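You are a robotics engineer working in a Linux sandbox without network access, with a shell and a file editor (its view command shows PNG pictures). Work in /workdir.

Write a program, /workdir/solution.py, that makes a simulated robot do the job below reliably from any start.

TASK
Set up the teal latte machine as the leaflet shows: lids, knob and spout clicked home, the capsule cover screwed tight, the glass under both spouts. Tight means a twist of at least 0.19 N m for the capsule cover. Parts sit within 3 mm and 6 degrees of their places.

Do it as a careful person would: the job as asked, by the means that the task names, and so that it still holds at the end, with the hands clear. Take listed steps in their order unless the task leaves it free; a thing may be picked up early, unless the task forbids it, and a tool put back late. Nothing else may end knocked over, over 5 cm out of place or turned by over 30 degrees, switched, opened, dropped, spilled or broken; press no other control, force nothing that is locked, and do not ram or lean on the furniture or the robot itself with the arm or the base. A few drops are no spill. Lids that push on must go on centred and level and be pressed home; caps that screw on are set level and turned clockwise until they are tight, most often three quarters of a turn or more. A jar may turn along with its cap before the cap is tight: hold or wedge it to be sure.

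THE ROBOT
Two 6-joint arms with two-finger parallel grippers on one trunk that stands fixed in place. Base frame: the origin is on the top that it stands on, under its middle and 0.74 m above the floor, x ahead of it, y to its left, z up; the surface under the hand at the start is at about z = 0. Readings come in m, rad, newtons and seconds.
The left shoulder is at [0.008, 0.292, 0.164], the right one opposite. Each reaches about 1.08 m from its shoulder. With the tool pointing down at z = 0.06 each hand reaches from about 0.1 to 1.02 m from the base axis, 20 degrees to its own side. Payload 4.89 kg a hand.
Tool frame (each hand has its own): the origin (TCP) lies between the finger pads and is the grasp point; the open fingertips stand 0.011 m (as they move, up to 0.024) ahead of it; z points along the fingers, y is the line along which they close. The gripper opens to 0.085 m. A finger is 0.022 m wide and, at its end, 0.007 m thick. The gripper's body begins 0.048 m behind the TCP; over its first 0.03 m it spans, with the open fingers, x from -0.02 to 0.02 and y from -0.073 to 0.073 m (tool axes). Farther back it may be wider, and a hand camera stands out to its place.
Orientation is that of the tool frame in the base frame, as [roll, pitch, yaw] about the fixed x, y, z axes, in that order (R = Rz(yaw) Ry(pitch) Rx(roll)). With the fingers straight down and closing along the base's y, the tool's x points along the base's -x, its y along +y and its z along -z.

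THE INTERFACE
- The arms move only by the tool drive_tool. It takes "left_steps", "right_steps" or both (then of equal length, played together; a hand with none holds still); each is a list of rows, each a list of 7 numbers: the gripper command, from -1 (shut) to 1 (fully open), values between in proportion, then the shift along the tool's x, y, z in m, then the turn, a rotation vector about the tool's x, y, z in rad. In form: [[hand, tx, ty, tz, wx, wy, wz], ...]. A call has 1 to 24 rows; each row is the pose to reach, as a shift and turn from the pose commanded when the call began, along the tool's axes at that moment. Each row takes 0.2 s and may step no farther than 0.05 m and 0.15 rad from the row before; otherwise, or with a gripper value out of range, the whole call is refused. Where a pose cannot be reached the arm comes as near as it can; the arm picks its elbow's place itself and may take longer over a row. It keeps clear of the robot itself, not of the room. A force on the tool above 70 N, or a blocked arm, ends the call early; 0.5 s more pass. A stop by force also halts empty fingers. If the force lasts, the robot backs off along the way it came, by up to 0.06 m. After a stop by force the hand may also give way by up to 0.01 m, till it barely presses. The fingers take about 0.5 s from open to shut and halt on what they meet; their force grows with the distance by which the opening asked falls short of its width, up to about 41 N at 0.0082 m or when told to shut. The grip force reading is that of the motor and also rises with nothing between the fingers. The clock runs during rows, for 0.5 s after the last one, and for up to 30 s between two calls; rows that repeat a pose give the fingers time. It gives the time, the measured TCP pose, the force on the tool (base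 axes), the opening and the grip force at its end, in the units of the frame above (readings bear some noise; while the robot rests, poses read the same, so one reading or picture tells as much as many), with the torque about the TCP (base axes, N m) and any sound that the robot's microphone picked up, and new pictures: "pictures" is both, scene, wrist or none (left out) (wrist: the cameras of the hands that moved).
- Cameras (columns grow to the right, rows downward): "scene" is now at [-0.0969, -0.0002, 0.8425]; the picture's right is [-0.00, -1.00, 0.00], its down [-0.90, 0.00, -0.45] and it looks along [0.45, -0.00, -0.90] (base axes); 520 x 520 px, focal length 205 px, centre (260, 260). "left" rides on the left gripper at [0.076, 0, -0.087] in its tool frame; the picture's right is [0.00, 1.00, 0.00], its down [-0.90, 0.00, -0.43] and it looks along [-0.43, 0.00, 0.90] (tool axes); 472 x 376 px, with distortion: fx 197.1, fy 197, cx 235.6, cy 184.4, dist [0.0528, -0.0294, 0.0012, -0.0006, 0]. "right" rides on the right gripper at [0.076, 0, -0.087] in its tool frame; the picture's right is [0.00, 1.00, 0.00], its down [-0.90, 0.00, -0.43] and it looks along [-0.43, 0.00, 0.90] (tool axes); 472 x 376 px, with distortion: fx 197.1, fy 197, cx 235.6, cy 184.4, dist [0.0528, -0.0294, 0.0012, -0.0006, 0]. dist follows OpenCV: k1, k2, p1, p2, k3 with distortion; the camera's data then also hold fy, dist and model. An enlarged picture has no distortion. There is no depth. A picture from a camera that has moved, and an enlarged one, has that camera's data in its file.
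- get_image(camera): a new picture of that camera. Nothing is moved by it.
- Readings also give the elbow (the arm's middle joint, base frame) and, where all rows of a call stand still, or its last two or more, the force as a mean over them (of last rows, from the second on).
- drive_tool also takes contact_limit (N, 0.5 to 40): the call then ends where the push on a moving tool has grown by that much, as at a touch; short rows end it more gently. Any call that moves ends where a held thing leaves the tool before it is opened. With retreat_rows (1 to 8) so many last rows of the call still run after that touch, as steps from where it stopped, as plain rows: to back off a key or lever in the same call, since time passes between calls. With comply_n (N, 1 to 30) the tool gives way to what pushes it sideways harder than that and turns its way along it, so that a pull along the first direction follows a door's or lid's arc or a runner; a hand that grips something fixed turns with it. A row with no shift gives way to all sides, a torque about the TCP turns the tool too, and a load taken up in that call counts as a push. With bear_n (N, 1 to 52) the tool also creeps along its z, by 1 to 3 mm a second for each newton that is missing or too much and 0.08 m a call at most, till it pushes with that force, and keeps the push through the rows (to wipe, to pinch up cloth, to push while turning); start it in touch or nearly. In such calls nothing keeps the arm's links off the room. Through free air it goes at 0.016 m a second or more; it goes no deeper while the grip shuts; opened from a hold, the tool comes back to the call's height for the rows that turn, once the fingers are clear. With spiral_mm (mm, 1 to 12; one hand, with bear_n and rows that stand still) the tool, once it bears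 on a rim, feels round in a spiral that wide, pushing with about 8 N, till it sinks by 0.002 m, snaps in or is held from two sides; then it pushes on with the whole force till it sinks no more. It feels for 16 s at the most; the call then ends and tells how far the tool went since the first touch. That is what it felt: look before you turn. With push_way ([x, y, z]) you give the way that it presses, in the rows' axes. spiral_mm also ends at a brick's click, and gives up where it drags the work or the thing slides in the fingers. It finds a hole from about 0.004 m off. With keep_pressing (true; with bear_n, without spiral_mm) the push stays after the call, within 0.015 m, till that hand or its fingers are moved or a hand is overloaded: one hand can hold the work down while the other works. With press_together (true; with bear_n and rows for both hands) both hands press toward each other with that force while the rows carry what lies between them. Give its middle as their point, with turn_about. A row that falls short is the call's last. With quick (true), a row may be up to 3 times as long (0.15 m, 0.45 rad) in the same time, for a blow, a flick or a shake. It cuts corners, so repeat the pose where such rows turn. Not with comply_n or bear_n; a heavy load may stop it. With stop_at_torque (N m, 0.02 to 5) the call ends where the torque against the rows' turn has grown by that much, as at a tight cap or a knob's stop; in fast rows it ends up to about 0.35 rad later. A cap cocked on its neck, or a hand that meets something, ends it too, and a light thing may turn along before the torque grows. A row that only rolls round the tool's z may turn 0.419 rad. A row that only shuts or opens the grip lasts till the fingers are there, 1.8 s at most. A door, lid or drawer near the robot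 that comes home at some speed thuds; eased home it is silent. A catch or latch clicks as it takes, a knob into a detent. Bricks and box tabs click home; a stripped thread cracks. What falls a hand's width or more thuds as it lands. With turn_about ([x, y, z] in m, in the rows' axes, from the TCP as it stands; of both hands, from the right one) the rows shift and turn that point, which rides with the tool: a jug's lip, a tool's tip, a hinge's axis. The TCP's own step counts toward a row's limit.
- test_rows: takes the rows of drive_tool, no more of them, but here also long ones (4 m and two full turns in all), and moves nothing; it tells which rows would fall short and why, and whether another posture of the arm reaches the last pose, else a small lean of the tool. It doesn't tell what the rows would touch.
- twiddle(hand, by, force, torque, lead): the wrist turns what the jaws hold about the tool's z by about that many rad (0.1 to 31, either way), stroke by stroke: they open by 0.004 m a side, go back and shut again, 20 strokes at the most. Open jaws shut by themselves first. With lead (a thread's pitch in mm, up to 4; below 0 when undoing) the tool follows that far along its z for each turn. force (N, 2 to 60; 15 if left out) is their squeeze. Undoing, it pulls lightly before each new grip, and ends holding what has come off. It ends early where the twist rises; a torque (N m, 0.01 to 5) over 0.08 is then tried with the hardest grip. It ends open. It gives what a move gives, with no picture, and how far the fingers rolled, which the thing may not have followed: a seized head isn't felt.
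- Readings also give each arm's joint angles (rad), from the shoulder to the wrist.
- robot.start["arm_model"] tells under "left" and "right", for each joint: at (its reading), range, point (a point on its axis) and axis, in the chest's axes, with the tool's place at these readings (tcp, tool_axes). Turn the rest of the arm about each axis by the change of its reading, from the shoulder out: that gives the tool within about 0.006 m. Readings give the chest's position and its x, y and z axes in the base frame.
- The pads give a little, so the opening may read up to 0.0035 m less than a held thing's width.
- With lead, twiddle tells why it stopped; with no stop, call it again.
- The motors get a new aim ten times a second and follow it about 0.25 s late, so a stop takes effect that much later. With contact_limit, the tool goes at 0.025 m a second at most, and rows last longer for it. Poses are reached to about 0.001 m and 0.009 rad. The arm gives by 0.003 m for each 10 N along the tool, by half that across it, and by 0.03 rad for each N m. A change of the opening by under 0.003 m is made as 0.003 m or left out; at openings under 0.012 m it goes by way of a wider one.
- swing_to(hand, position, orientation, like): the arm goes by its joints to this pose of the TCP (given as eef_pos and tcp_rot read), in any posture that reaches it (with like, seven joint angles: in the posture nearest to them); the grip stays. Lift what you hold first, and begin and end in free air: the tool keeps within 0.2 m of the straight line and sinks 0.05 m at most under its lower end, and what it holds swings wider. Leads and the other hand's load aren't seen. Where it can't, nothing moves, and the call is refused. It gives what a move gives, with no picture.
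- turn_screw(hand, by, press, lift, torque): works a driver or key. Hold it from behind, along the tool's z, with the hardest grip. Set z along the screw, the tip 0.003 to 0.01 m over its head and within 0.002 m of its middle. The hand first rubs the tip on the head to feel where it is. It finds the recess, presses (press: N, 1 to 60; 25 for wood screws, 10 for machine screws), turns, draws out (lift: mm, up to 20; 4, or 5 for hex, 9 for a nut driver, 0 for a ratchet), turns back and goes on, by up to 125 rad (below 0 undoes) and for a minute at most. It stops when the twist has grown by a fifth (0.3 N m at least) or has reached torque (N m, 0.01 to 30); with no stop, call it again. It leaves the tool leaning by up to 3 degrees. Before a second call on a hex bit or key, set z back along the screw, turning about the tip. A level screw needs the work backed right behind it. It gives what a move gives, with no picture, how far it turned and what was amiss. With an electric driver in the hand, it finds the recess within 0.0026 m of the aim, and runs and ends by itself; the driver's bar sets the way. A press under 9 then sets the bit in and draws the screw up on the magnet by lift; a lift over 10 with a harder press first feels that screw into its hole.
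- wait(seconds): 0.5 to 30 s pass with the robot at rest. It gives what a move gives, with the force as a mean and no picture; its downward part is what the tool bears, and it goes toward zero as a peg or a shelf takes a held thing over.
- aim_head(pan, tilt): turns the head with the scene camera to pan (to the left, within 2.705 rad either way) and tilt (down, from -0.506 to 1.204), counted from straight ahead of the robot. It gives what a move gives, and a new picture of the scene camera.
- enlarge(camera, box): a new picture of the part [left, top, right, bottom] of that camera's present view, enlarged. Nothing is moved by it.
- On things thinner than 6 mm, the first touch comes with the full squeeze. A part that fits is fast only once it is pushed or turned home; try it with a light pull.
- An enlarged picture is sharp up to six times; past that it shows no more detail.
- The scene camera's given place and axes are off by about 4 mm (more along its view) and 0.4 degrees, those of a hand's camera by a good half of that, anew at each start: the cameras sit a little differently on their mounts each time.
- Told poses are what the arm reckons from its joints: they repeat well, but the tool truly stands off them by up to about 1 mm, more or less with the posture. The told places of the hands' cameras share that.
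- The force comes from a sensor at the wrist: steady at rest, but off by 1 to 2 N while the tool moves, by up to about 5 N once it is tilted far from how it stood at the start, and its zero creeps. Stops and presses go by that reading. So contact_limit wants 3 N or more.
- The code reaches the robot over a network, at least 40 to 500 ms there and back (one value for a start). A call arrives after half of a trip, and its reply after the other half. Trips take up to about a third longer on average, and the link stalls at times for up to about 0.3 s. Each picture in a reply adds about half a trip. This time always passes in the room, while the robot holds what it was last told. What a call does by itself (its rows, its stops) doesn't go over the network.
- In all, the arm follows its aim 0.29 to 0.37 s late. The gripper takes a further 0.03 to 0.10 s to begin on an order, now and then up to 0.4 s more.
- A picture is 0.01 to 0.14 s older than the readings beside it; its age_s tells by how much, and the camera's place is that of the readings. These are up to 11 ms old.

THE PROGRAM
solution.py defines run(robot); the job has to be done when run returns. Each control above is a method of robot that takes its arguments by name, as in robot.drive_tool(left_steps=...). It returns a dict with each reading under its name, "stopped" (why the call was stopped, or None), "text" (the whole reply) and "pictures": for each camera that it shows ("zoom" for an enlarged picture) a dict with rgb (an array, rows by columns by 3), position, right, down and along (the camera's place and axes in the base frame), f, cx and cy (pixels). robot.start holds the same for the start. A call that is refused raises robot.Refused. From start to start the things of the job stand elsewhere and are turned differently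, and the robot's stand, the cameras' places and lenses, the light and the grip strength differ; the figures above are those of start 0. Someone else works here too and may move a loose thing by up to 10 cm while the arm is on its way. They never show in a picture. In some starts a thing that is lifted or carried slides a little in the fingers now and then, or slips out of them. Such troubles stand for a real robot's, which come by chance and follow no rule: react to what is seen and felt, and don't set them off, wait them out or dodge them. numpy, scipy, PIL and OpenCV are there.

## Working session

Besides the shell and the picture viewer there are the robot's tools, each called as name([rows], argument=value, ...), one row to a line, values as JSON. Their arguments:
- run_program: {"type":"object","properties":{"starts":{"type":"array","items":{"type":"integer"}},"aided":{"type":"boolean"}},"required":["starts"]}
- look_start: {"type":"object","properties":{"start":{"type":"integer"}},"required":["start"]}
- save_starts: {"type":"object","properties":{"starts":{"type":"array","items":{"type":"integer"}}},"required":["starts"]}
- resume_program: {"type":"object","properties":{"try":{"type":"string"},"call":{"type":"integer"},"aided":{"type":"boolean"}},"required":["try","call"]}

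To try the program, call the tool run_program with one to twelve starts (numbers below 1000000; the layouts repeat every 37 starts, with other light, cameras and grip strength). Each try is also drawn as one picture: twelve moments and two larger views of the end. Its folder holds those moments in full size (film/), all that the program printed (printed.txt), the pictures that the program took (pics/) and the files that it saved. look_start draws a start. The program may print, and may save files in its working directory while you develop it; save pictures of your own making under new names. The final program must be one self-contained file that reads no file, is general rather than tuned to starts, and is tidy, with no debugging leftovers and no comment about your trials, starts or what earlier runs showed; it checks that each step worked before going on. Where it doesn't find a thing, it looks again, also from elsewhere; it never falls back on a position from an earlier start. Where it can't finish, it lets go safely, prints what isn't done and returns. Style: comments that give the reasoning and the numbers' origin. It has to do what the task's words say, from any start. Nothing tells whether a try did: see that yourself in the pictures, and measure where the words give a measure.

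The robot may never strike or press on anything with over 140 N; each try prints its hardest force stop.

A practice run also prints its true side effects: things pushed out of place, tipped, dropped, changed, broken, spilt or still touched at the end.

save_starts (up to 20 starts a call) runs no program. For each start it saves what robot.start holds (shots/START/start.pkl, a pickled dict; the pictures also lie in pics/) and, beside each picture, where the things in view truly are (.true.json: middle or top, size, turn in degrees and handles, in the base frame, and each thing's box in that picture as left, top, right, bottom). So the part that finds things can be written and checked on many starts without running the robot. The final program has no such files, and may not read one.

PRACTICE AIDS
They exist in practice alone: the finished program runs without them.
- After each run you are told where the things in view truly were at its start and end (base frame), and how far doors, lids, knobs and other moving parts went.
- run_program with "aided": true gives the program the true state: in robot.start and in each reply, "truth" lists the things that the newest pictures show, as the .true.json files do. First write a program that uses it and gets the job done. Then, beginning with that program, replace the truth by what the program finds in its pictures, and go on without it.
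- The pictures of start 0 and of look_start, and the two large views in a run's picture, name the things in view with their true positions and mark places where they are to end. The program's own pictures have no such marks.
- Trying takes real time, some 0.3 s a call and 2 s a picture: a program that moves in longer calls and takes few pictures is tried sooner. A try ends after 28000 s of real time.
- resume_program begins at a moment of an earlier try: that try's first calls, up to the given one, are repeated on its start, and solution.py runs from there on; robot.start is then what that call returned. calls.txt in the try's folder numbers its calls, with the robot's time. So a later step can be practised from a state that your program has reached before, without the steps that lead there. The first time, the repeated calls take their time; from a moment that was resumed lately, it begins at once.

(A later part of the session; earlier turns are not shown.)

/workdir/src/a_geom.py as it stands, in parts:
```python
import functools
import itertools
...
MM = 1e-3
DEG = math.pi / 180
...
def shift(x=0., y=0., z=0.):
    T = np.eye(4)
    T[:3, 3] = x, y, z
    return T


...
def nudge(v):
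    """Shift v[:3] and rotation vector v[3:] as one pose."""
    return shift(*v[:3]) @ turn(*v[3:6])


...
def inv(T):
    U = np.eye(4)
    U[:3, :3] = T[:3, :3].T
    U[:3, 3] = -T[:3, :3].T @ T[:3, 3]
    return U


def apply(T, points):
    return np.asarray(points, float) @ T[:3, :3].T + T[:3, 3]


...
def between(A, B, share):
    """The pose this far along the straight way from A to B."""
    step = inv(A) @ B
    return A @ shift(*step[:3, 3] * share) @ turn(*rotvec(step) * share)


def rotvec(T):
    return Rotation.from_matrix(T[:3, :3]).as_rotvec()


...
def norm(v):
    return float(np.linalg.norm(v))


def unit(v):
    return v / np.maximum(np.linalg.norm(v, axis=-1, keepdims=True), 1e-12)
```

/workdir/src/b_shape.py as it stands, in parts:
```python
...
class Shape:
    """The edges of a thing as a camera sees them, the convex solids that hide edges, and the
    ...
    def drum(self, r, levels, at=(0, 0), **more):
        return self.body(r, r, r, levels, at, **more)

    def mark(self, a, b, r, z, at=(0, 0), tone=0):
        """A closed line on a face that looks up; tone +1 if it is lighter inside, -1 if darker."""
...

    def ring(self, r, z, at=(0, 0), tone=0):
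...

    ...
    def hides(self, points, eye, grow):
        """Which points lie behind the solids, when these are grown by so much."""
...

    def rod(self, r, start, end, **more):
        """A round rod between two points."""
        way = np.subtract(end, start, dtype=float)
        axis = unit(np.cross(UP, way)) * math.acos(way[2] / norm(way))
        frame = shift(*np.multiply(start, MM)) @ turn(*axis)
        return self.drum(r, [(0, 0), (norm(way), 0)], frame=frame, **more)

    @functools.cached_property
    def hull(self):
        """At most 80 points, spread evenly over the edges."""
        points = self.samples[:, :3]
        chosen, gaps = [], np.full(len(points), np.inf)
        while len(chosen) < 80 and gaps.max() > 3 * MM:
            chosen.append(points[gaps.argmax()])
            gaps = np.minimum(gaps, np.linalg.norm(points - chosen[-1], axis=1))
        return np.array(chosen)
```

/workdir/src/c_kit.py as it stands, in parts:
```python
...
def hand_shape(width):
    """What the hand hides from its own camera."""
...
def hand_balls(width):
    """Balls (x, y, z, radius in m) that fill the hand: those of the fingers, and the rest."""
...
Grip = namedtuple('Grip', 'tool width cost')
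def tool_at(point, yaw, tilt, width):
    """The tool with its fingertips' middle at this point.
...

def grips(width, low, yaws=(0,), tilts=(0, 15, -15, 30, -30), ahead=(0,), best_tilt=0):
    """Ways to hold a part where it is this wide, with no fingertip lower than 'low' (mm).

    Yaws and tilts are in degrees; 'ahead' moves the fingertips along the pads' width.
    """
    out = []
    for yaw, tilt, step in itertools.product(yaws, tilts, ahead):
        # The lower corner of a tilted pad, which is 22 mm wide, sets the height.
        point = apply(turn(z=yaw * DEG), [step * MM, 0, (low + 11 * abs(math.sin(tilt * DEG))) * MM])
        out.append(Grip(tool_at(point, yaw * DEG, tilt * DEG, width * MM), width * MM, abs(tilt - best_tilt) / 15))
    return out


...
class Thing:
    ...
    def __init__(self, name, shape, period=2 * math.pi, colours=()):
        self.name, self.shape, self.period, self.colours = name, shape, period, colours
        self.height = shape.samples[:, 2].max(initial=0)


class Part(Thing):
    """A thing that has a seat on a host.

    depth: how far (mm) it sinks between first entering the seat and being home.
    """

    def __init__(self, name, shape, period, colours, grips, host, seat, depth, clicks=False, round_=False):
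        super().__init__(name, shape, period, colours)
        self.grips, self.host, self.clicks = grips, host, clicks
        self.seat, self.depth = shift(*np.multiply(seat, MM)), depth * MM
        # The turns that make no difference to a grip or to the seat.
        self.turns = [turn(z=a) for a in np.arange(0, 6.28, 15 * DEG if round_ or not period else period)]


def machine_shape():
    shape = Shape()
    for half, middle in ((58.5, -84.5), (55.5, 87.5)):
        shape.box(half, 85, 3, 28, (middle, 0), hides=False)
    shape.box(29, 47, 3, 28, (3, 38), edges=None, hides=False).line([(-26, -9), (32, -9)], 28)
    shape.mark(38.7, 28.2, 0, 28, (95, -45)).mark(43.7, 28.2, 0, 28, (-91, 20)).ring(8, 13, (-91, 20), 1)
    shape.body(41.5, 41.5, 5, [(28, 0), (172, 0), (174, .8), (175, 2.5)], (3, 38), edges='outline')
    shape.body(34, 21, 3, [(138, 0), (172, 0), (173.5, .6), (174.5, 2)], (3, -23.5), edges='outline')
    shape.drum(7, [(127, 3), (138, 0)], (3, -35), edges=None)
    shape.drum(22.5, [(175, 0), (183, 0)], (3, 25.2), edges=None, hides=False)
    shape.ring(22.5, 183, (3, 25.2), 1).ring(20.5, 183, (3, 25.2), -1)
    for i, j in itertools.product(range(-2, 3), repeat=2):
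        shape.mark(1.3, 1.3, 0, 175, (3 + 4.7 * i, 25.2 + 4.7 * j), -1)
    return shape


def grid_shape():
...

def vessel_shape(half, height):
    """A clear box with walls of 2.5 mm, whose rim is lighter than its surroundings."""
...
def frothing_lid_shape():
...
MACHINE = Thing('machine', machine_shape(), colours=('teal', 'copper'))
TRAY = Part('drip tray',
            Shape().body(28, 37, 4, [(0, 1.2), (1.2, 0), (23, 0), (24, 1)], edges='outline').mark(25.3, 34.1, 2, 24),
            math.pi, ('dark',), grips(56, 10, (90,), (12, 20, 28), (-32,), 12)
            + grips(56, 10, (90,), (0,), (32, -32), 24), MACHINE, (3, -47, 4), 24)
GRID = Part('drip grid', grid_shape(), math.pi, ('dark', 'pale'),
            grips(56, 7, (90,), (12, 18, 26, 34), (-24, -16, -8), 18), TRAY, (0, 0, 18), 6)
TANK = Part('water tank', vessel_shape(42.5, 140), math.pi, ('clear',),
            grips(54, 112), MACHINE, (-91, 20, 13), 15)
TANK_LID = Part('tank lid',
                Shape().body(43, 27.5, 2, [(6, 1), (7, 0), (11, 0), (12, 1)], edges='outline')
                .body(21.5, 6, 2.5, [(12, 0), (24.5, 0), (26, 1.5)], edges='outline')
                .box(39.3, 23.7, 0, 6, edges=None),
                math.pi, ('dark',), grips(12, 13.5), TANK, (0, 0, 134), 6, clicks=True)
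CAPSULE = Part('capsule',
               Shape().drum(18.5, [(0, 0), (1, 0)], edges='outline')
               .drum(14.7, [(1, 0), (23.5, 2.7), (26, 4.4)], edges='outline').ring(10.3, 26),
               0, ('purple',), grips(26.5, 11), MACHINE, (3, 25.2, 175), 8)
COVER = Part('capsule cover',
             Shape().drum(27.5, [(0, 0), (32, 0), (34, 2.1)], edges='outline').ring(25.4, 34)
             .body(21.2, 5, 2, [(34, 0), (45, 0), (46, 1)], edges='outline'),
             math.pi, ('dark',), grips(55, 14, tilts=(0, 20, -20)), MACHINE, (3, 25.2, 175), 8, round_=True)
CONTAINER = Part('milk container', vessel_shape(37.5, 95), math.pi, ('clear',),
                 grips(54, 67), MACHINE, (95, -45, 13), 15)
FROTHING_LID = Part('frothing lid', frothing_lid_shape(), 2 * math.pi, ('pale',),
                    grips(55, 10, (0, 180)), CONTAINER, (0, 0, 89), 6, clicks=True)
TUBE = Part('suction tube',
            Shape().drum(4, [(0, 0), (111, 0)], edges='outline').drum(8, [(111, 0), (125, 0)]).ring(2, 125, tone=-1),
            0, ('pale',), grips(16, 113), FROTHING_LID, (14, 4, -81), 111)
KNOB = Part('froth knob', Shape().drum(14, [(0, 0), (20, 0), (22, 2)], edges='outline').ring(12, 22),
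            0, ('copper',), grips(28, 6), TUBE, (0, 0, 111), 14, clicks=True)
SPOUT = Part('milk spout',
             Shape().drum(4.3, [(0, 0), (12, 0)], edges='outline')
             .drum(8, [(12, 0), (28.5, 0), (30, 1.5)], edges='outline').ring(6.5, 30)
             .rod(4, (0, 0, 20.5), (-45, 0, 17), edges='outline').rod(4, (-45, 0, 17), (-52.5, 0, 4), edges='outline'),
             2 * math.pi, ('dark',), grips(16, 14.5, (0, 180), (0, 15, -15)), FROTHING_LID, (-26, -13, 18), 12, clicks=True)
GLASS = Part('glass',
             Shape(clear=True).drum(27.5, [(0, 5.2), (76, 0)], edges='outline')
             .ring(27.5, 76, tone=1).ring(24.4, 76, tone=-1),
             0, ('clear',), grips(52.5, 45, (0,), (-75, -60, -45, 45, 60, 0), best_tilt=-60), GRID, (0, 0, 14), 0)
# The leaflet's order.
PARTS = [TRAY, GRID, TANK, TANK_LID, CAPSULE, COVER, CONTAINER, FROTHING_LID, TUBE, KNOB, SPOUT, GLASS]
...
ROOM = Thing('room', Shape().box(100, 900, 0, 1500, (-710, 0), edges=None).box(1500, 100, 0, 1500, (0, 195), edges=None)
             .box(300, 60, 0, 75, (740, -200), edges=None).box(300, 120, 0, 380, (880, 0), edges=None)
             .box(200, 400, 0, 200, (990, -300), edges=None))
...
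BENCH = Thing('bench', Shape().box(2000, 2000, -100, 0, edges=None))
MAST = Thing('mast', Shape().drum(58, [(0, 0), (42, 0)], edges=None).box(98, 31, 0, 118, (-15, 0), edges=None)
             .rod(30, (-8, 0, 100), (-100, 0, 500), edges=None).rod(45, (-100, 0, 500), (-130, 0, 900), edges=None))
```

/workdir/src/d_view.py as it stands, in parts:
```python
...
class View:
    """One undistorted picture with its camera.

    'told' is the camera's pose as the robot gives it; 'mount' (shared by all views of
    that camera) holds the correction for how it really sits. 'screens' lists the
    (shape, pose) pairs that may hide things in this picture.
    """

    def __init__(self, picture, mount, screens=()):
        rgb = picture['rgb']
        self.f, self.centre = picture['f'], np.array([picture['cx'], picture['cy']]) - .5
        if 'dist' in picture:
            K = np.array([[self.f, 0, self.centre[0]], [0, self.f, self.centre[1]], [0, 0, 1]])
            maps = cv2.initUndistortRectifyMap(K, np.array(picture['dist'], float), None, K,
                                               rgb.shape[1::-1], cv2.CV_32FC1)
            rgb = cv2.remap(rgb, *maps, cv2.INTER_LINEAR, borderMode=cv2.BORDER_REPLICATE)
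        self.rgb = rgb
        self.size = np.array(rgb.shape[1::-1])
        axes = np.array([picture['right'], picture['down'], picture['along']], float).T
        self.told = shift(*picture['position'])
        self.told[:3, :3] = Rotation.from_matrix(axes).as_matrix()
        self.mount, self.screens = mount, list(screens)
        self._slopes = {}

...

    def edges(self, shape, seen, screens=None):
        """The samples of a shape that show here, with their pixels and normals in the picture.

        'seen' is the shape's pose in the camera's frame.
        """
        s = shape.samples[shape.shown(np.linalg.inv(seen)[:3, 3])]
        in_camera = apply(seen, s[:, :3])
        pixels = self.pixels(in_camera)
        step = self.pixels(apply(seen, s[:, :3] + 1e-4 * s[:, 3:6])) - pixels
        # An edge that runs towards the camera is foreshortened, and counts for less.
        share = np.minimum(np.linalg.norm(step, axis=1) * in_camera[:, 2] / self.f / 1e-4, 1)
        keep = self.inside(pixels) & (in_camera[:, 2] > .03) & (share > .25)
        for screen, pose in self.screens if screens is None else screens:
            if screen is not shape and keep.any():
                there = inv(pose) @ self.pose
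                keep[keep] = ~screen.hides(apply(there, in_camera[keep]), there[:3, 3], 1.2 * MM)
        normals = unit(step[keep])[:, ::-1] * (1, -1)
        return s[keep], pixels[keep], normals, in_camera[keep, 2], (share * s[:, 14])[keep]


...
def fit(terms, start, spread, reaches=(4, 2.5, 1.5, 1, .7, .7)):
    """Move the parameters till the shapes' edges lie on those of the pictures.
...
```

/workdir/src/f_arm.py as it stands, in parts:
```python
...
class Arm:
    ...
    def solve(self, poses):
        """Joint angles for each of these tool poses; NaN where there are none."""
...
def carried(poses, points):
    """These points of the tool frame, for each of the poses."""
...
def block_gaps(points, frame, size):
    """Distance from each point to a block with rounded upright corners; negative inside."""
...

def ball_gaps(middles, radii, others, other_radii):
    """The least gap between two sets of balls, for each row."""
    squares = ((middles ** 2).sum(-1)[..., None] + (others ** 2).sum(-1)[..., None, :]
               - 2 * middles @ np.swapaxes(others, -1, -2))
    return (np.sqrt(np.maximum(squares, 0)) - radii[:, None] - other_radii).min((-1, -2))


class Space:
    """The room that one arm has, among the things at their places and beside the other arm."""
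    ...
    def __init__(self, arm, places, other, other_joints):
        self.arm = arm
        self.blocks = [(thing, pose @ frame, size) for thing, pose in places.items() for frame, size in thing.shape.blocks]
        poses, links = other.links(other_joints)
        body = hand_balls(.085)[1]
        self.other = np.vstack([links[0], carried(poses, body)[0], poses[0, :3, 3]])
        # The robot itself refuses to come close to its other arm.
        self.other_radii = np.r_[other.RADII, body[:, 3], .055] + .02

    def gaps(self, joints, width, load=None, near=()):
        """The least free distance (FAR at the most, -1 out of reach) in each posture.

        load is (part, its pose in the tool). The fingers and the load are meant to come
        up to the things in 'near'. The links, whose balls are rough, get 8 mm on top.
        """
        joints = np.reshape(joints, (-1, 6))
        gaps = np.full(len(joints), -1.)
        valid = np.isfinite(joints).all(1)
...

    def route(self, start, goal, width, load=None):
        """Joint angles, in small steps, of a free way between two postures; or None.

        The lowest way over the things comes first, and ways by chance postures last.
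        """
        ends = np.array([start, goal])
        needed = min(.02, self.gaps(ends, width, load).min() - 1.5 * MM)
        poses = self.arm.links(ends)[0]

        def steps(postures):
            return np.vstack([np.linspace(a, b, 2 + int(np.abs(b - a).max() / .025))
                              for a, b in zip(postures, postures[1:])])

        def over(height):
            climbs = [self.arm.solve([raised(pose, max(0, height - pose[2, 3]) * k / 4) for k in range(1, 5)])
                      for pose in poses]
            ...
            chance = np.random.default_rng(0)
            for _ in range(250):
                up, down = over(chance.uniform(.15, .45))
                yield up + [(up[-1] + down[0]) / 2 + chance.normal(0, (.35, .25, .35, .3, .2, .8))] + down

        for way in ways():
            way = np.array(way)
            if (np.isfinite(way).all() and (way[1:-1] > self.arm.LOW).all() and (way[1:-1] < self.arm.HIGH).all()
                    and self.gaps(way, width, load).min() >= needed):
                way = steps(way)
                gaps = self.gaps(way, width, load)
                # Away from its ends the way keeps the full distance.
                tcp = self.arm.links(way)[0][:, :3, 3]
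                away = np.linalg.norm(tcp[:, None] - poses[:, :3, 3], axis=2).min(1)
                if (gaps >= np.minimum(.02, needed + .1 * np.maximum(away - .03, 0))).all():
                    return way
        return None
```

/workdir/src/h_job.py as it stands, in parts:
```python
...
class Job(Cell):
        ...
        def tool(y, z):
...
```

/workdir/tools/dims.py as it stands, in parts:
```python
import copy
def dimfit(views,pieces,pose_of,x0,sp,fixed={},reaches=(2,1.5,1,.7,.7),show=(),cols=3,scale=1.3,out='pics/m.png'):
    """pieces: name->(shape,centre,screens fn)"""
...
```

```bash
cd /workdir && python3 - <<'E'
import re
def sub(path,a,b,n=1):
    s=open(path).read(); assert a in s,(path,a); open(path,'w').write(s.replace(a,b,n))
# ---- shapes
sub('src/b_shape.py','''    @functools.cached_property
    def hull''','''    def near(self, middle, radius, height):
        """The same solids with only the edges within an upright cylinder round this point."""
        offset = self.samples[:, :3] - middle
        out = copy.copy(self)
        out.samples = self.samples[(np.hypot(*offset[:, :2].T) < radius) & (np.abs(offset[:, 2]) < height)]
        return out

    @functools.cached_property
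    def hull''')
sub('src/a_geom.py','import functools','import copy\nimport functools')
# ---- kit
sub('src/c_kit.py','''def grips(width, low, yaws=(0,), tilts=(0, 15, -15, 30, -30), ahead=(0,), best_tilt=0):''',
'''def grips(width, low, yaws=(0,), tilts=(0, 15, -15, 30, -30), ahead=(0,), best_tilt=0, cost=0):''')
sub('src/c_kit.py','''        out.append(Grip(tool_at(point, yaw * DEG, tilt * DEG, width * MM), width * MM, abs(tilt - best_tilt) / 15))''',
'''        out.append(Grip(tool_at(point, yaw * DEG, tilt * DEG, width * MM), width * MM,
                        cost + abs(tilt - best_tilt) / 15))''')
sub('src/c_kit.py','''        self.height = shape.samples[:, 2].max(initial=0)
''','''        self.height = shape.samples[:, 2].max(initial=0)
        self.radius = np.hypot(*shape.samples[:, :2].T).max(initial=0)
''')
sub('src/c_kit.py','''    depth: how far (mm) it sinks between first entering the seat and being home.
    """

    def __init__(self, name, shape, period, colours, grips, host, seat, depth, clicks=False, round_=False):
        super().__init__(name, shape, period, colours)
        self.grips, self.host, self.clicks = grips, host, clicks
        self.seat, self.depth = shift(*np.multiply(seat, MM)), depth * MM
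''','''    depth: how far (mm) it sinks between first entering the seat and being home. catch: the last
    stretch of that, which takes a push or a thread. socket: the radius of the seat's mouth.
    """

    def __init__(self, name, shape, period, colours, grips, host, seat, depth, socket, catch=0, round_=False):
        super().__init__(name, shape, period, colours)
        self.grips, self.host = grips, host
        self.seat, self.depth, self.catch = shift(*np.multiply(seat, MM)), depth * MM, catch * MM
        self.socket = host.shape.near(apply(self.seat, (0, 0, self.depth)), (socket + 3) * MM, 9 * MM)
''')
s=open('src/c_kit.py').read()
a=s.index("TRAY = Part("); b=s.index("# The leaflet's order.")
s=s[:a]+'''TRAY = Part('drip tray',
            Shape().body(28, 37, 4, [(0, 2), (2, 0), (23, 0), (24, 1)], edges='outline').mark(25.3, 34.1, 2, 24),
            math.pi, ('dark',),
            grips(56, 6, (90,), (12, 20, 28, 0, -12), (-30,), 12) + grips(56, 6, (90,), (0, 20, -20), cost=2)
            + grips(74, 6, tilts=(0, 20, -20), cost=2), MACHINE, (3, -47, 8), 20, 50)
GRID = Part('drip grid', grid_shape(), math.pi, ('dark', 'pale'),
            grips(56, 7, (90,), (12, 18, 26, 34), (-24, -16, -8), 18) + grips(56, 7, (90,), (0,), cost=2)
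            + grips(74, 7, tilts=(0, 20, -20), cost=2), TRAY, (0, 0, 18), 6, 47)
TANK = Part('water tank', vessel_shape(42.5, 140), math.pi, ('clear',),
            grips(54, 108), MACHINE, (-91, 20, 13), 15, 52)
TANK_LID = Part('tank lid',
                Shape().body(43, 27.5, 2, [(6, 1), (7, 0), (11, 0), (12, 1)], edges='outline')
                .body(21.5, 6, 2.5, [(12, 0), (24.5, 0), (26, 1.5)], edges='outline')
                .box(39.3, 23.7, 0, 6, edges=None),
                math.pi, ('dark',), grips(12, 13.5), TANK, (0, 0, 134), 6, 50, catch=2)
CAPSULE = Part('capsule',
               Shape().drum(18.5, [(0, 0), (1, 0)], edges='outline')
               .drum(14.7, [(1, 0), (23.5, 2.7), (26, 4.4)], edges='outline').ring(10.3, 26),
               0, ('purple',), grips(26.5, 10), MACHINE, (3, 25.2, 175), 8, 23)
COVER = Part('capsule cover',
             Shape().drum(27.5, [(0, 0), (32, 0), (34, 2.1)], edges='outline').ring(25.4, 34)
             .body(21.2, 5, 2, [(34, 0), (45, 0), (46, 1)], edges='outline'),
             math.pi, ('dark',), grips(55, 12, tilts=(0, 20, -20)), MACHINE, (3, 25.2, 175), 8, 23, catch=3.3,
             round_=True)
CONTAINER = Part('milk container', vessel_shape(37.5, 95), math.pi, ('clear',),
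                 grips(54, 63) + grips(75, 63, (90,), cost=2), MACHINE, (95, -45, 13), 15, 48)
FROTHING_LID = Part('frothing lid', frothing_lid_shape(), 2 * math.pi, ('pale',),
                    grips(55, 9, (0, 180)) + grips(76, 9, (90, 270), cost=2), CONTAINER, (0, 0, 89), 6, 46, catch=2)
TUBE = Part('suction tube',
            Shape().drum(4, [(0, 0), (111, 0)], edges='outline').drum(8, [(111, 0), (125, 0)]).ring(2, 125, tone=-1),
            0, ('pale',), grips(16, 112.5), FROTHING_LID, (14, 4, -81), 111, 8)
KNOB = Part('froth knob', Shape().drum(14, [(0, 0), (20, 0), (22, 2)], edges='outline').ring(12, 22),
            0, ('copper',), grips(28, 4), TUBE, (0, 0, 111), 14, 8, catch=2)
SPOUT = Part('milk spout',
             Shape().drum(4.3, [(0, 0), (12, 0)], edges='outline')
             .drum(8, [(12, 0), (28.5, 0), (30, 1.5)], edges='outline').ring(6.5, 30)
             .rod(4, (0, 0, 20.5), (-45, 0, 17), edges='outline').rod(4, (-45, 0, 17), (-52.5, 0, 4), edges='outline'),
             2 * math.pi, ('dark',), grips(16, 14.5, (0, 180)), FROTHING_LID, (-26, -13, 18), 12, 8, catch=2)
GLASS = Part('glass',
             Shape(clear=True).drum(27.5, [(0, 5.2), (76, 0)], edges='outline')
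             .ring(27.5, 76, tone=1).ring(24.4, 76, tone=-1),
             0, ('clear',), grips(52.5, 42, (0,), (-75, -60, -45, 45, 60, 0, -25), best_tilt=-60),
             GRID, (0, 0, 14), 0, 47)
'''+s[b:]
s=s.replace('''    shape.box(29, 47, 3, 28, (3, 38), edges=None, hides=False).line([(-26, -9), (32, -9)], 28)
''','''    shape.box(29, 47, 3, 28, (3, 38), edges=None, hides=False).line([(-26, -9), (32, -9)], 28)
''')
open('src/c_kit.py','w').write(s)
# ---- view
sub('src/d_view.py','''    'told' is the camera's pose as the robot gives it; 'mount' (shared by all views of
    that camera) holds the correction for how it really sits. 'screens' lists the
    (shape, pose) pairs that may hide things in this picture.
    """

    def __init__(self, picture, mount, screens=()):''','''    'told' is the camera's pose as the robot reckons it; 'mount' (shared by all views of
    that camera) holds the correction for how it really sits. What may hide things in this
    picture is listed in 'screens', as (shape, pose), and in 'balls', as (x, y, z, radius).
    """

    def __init__(self, picture, told, mount, screens=(), balls=np.zeros((0, 4))):''')
sub('src/d_view.py','''        axes = np.array([picture['right'], picture['down'], picture['along']], float).T
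        self.told = shift(*picture['position'])
        self.told[:3, :3] = Rotation.from_matrix(axes).as_matrix()
        self.mount, self.screens = mount, list(screens)
''','''        self.told, self.mount, self.screens, self.balls = told, mount, list(screens), balls
''')
sub('src/d_view.py','''    def edges(self, shape, seen, screens=None):''','''    def hidden(self, in_camera, own=None):
        """Which of these points of the camera's frame lie behind something other than their own shape."""
        pose = self.pose
        middles, rays = apply(inv(pose), self.balls[:, :3]), unit(in_camera)
        along = rays @ middles.T
        hidden = ((along > 0) & (along < np.linalg.norm(in_camera, axis=1)[:, None])
                  & ((middles ** 2).sum(1) - along ** 2 < self.balls[:, 3] ** 2)).any(1)
        for screen, place in self.screens:
            if screen.solids is not getattr(own, 'solids', None) and not hidden.all():
                there = inv(place) @ pose
                hidden[~hidden] = screen.hides(apply(there, in_camera[~hidden]), there[:3, 3], 1.2 * MM)
        return hidden

    def edges(self, shape, seen):''')
sub('src/d_view.py','''        for screen, pose in self.screens if screens is None else screens:
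            if screen is not shape and keep.any():
                there = inv(pose) @ self.pose
                keep[keep] = ~screen.hides(apply(there, in_camera[keep]), there[:3, 3], 1.2 * MM)
''','''        keep[keep] = ~self.hidden(in_camera[keep], shape)
''')
open('src/d_view.py','a').write('''

def refit(views, shape, pose, spread, reaches=(5, 3, 2, 1.2, .8, .8), about=None):
    """A shape's pose by these views, and the share of its edges that they show there.

    The spread counts in the shape's own frame, or in the frame 'about'.
    """
    about = pose if about is None else about
    rest = inv(about) @ pose
    terms = [(view, shape, lambda x, seen=inv(view.pose) @ about: seen @ nudge(x) @ rest) for view in views]
    x, met, _ = fit(terms, np.zeros(6), spread, reaches)
    return about @ nudge(x) @ rest, met
''')
# ---- arm
s=open('src/f_arm.py').read()
a=s.index("    def gaps(self, joints"); b=s.index("    def route(")
s=s[:a]+'''    def gaps(self, joints, width, load=None, landing=False):
        """The least free distance (FAR at the most, -1 out of reach) in each posture.

        load is (part, its pose in the tool). In landing, the fingers may come down close to
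        what lies under them. The links, whose balls are rough, get 8 mm on top.
        """
        joints = np.reshape(joints, (-1, 6))
        gaps = np.full(len(joints), -1.)
        valid = np.isfinite(joints).all(1)
        if not valid.any():
            return gaps
        poses, links = self.arm.links(joints[valid])
        fingers, body = hand_balls(round(width, 3))
        if load:
            hull = apply(load[1], load[0].shape.hull)
            fingers = np.vstack([fingers, np.c_[hull, np.full(len(hull), 2 * MM)]])
        groups = [(links[:, 3:], self.arm.RADII[3:] + 8 * MM, False),
                  (carried(poses, body), body[:, 3], False), (carried(poses, fingers), fingers[:, 3], landing)]
        least = np.full(len(poses), self.FAR)
        for middles, radii, lands in groups:
            least = np.minimum(least, ball_gaps(middles, radii, self.other, self.other_radii))
            centre, lowest = middles.mean(1), (middles[..., 2] - radii).min(1)
            extent = (np.linalg.norm(middles - centre[:, None], axis=2) + radii).max(1)
            for frame, size in self.blocks:
                rows = block_gaps(centre, frame, size) - extent < least
                if lands:
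                    rows &= lowest < frame[2, 3] + np.abs(frame[2, :3]) @ size[:3] - MM
                if rows.any():
                    least[rows] = np.minimum(least[rows], (block_gaps(middles[rows], frame, size) - radii).min(1))
        for middles, radii, _ in groups[1:]:
            least = np.minimum(least, ball_gaps(middles, radii, links[:, :20], self.arm.RADII[:20] + .01))
        gaps[valid] = least
        return gaps

    def line_gaps(self, lines, width):
        """The least gap along each of these chains of tool poses, which lead to a part or away from it."""
        joints = self.arm.solve(lines).reshape(len(lines), -1, 6)
        # A jump of a joint means that the wrist would have to unwind on the way.
        joints[~(np.abs(np.diff(joints, axis=1)).max((1, 2), initial=0) < 1)] = np.nan
        return self.gaps(joints, width, landing=True).reshape(len(lines), -1).min(1)

'''+s[b:]
s=s.replace("self.blocks = [(thing, pose @ frame, size) for thing, pose in places.items() for frame, size in thing.shape.blocks]","self.blocks = blocks_of(places)")
s=s.replace('''def ball_gaps(''','''def blocks_of(places):
    return [(pose @ frame, size) for thing, pose in places.items() for frame, size in thing.shape.blocks]


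def clearance(points, places):
    """Distance from each point to the nearest of these things."""
    return np.min([np.ones(points.shape[:-1])] + [block_gaps(points, *block) for block in blocks_of(places)], axis=0)


def ball_gaps(''')
s=s.replace('''        needed = min(.02, self.gaps(ends, width, load).min() - 1.5 * MM)
''','''        tight = self.gaps(ends, width, load) - 1.5 * MM
''')
s=s.replace("self.gaps(way, width, load).min() >= needed):","self.gaps(way, width, load).min() >= min(.02, *tight)):")
s=s.replace('''                away = np.linalg.norm(tcp[:, None] - poses[:, :3, 3], axis=2).min(1)
                if (gaps >= np.minimum(.02, needed + .1 * np.maximum(away - .03, 0))).all():''','''                away = np.linalg.norm(tcp[:, None] - poses[:, :3, 3], axis=2)
                if (gaps >= np.minimum(.02, (tight + .1 * np.maximum(away - .03, 0)).min(1))).all():''')
open('src/f_arm.py','w').write(s)
E
cat > src/g_cell.py <<'E'


# -------------------------------------------------------------- the robot

class Trouble(Exception):
    """A step has not worked; the text tells what was seen or felt."""


class Hand(Arm):
    """An arm with its latest readings, its camera, and what it holds: (part, its pose in the tool)."""

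    def __init__(self, side, start):
        super().__init__(start['arm_model'][side]['point'][0])
        self.side = side
        self.opening = .085
        self.load = None
        self.read(start)
        self.camera = Camera(side, start['pictures'][side], self.pose)

    def read(self, reply):
        self.pose = shift(*reply[self.side + '_eef_pos'])
        self.pose[:3, :3] = Rotation.from_euler('xyz', reply[self.side + '_tcp_rot']).as_matrix()
        self.joints = np.delete(reply[self.side + '_joint angles'], 2)
        self.width = float(np.clip(reply[self.side + '_gripper_width'], 0, .085))
        self.force = np.array(reply[self.side + '_contact_force'], float)

    @property
    def load_pose(self):
        return self.pose @ self.load[1]

    def carrying_to(self, pose):
        """The tool pose that brings the load to this pose."""
        return pose @ inv(self.load[1])


class Camera:
    """A camera's whole view, and how it rides on its carrier."""

    def __init__(self, name, picture, carrier):
        self.name = name
        self.mount = np.zeros(6)
        told = shift(*picture['position'])
        told[:3, :3] = Rotation.from_matrix(np.transpose([picture[k] for k in ('right', 'down', 'along')])).as_matrix()
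        self.whole = View(picture, told, self.mount)
        self.on_carrier = inv(carrier) @ told

    def box_around(self, points, carrier, margin):
        """The part of the view that shows these points, with a margin (m) round them."""
        in_camera = apply(inv(carrier @ self.on_carrier), points)
        pixels, size = self.whole.pixels(in_camera), self.whole.size
        pad = margin * self.whole.f / max(in_camera[:, 2].min(), .05)
        low, high = np.clip(pixels.min(0) - pad, 0, size), np.clip(pixels.max(0) + pad, 0, size)
        # Enlarging by more than six shows no more detail.
        span = size * np.clip(((high - low) / size).max(), 1 / 6, 1)
        corner = np.clip((low + high - span) / 2, 0, size - span)
        return [int(round(edge)) for edge in (*corner, *(corner + span))]


def eased(length):
    """Stops from 0 to 1 along a way that is this many full steps long, slower at both ends.

    The last stop comes twice: the arm lags by a third of a second, and readings are wanted at rest.
    """
    speeds = [min(1., .35 * (k + 1)) for k in range(int(length / 2) + 3)]
    count = next(n for n in range(1, len(speeds) + 1) if 2 * sum(speeds[:n]) >= length)
    steps = np.array(speeds[:count] + speeds[count - 1::-1] + [0])
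    return np.cumsum(steps) / steps.sum()


class Cell:
    """The robot, and where the things are thought to be."""

    def __init__(self, robot):
        self.robot = robot
        self.hands = [Hand('left', robot.start), Hand('right', robot.start)]
        self.scene = Camera('scene', robot.start['pictures']['scene'], np.eye(4))
        self.places = {BENCH: np.eye(4), MAST: np.eye(4)}

    def call(self, control, **arguments):
        try:
            reply = getattr(self.robot, control)(**arguments)
        except self.robot.Refused as refusal:
            raise Trouble(f'{control} was refused: {refusal}') from refusal
        for hand in self.hands:
            if hand.side + '_eef_pos' in reply:
                hand.read(reply)
        return reply

    def other(self, hand):
        return self.hands[hand is self.hands[0]]

    def space(self, hand, places=None, other_joints=None):
        other = self.other(hand)
        return Space(hand, self.places if places is None else places, other,
                     other.joints if other_joints is None else other_joints)

    def drive(self, hand, poses, **options):
        """Play these tool poses as rows. Gives the last reply, at the first stop at the latest."""
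        origin = hand.pose
        for first in range(0, len(poses), 24):
            steps = [inv(origin) @ pose for pose in poses[first:first + 24]]
            rows = [[hand.opening / .0425 - 1, *map(float, step[:3, 3]), *map(float, rotvec(step))] for step in steps]
            reply = self.call('drive_tool', **{hand.side + '_steps': rows}, **options)
            # Shut on a load, the fingers stand some 8 mm wider than they are asked to.
            if hand.load and hand.width < hand.opening + MM:
                part, hand.load = hand.load[0], None
                raise Trouble(f'the {part.name} has slipped out of the fingers')
            if reply['stopped']:
                break
            origin = origin @ steps[-1]
        return reply

    def line(self, hand, goal, step=.02, **options):
        """Go straight to the goal, by at most this step (m) a row."""
        way = inv(hand.pose) @ goal
        length = max(norm(way[:3, 3]) / step, norm(rotvec(way)) / .1)
        return self.drive(hand, [between(hand.pose, goal, share) for share in eased(length)], **options)

    def go(self, hand, goal, step=.02, **options):
        """Go straight to the goal, where nothing should be in the way."""
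        reply = self.line(hand, goal, step, **options)
        if reply['stopped']:
            raise Trouble(f'the {hand.side} hand was stopped: {reply["stopped"]}')

    def settle(self, hand, goal, point=(0, 0, 0), within=.2 * MM):
        """Work off what the joints' play leaves between the goal and this point of the tool."""
        for _ in range(4):
            if norm((apply(goal, point) - apply(hand.pose, point))[:2]) < within:
                break
            self.go(hand, goal)

    def jaws(self, hand, opening):
        hand.opening = float(np.clip(opening, 0, .085))
        self.drive(hand, [hand.pose] * 2)

    def travel(self, hand, goal):
        """Go to this tool pose, or to these joint angles, by a way that is clear of everything."""
        joints = goal if goal.ndim == 1 else hand.solve(goal)[0]
        if np.abs(joints - hand.joints).max() < .01:
            return
        way = self.space(hand).route(hand.joints, joints, hand.width, hand.load) if np.isfinite(joints).all() else None
        if way is None:
            raise Trouble(f'no free way for the {hand.side} hand')
        poses = hand.links(way)[0]
        # Rows may step 0.05 m and 0.15 rad; a load is carried more gently.
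        lengths = [max(norm(b[:3, 3] - a[:3, 3]) / (.03 if hand.load else .04), norm(rotvec(inv(a) @ b)) / .125)
                   for a, b in zip(poses, poses[1:])]
        along = np.r_[0, np.cumsum(lengths)]
        stops = eased(along[-1]) * along[-1]
        rows = hand.links(np.transpose([np.interp(stops, along, q) for q in way.T]))[0]
        reply = self.drive(hand, rows)
        if reply['stopped']:
            raise Trouble(f'the {hand.side} hand was stopped: {reply["stopped"]}')
        if norm(hand.pose[:3, 3] - poses[-1, :3, 3]) > .01:
            raise Trouble(f'the {hand.side} hand fell short of its goal')

    def screens(self):
        """All that may hide an edge from a camera: shapes with their poses, and the balls of the arms."""
        shapes = [(thing.shape, pose) for thing, pose in self.places.items() if thing not in (BENCH, ROOM)]
        for hand in self.hands:
            shapes.append((hand_shape(round(hand.width, 3)), hand.pose))
            if hand.load:
                shapes.append((hand.load[0].shape, hand.load_pose))
        return shapes, np.vstack([np.c_[hand.links(hand.joints)[1][0], hand.RADII] for hand in self.hands])

    def look(self, hand, points=None, margin=.012):
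        """A picture by this hand's camera (None: the scene camera), enlarged to these points."""
        camera, carrier = (hand.camera, hand.pose) if hand else (self.scene, np.eye(4))
        if points is None:
            picture = self.call('get_image', camera=camera.name)['pictures'][camera.name]
        else:
            box = camera.box_around(points, carrier, margin)
            picture = self.call('enlarge', camera=camera.name, box=box)['pictures']['zoom']
        return View(picture, carrier @ camera.on_carrier, camera.mount, *self.screens())
E
grep -n "Refused" dev/*.py | head
```

```text
(no output)
```

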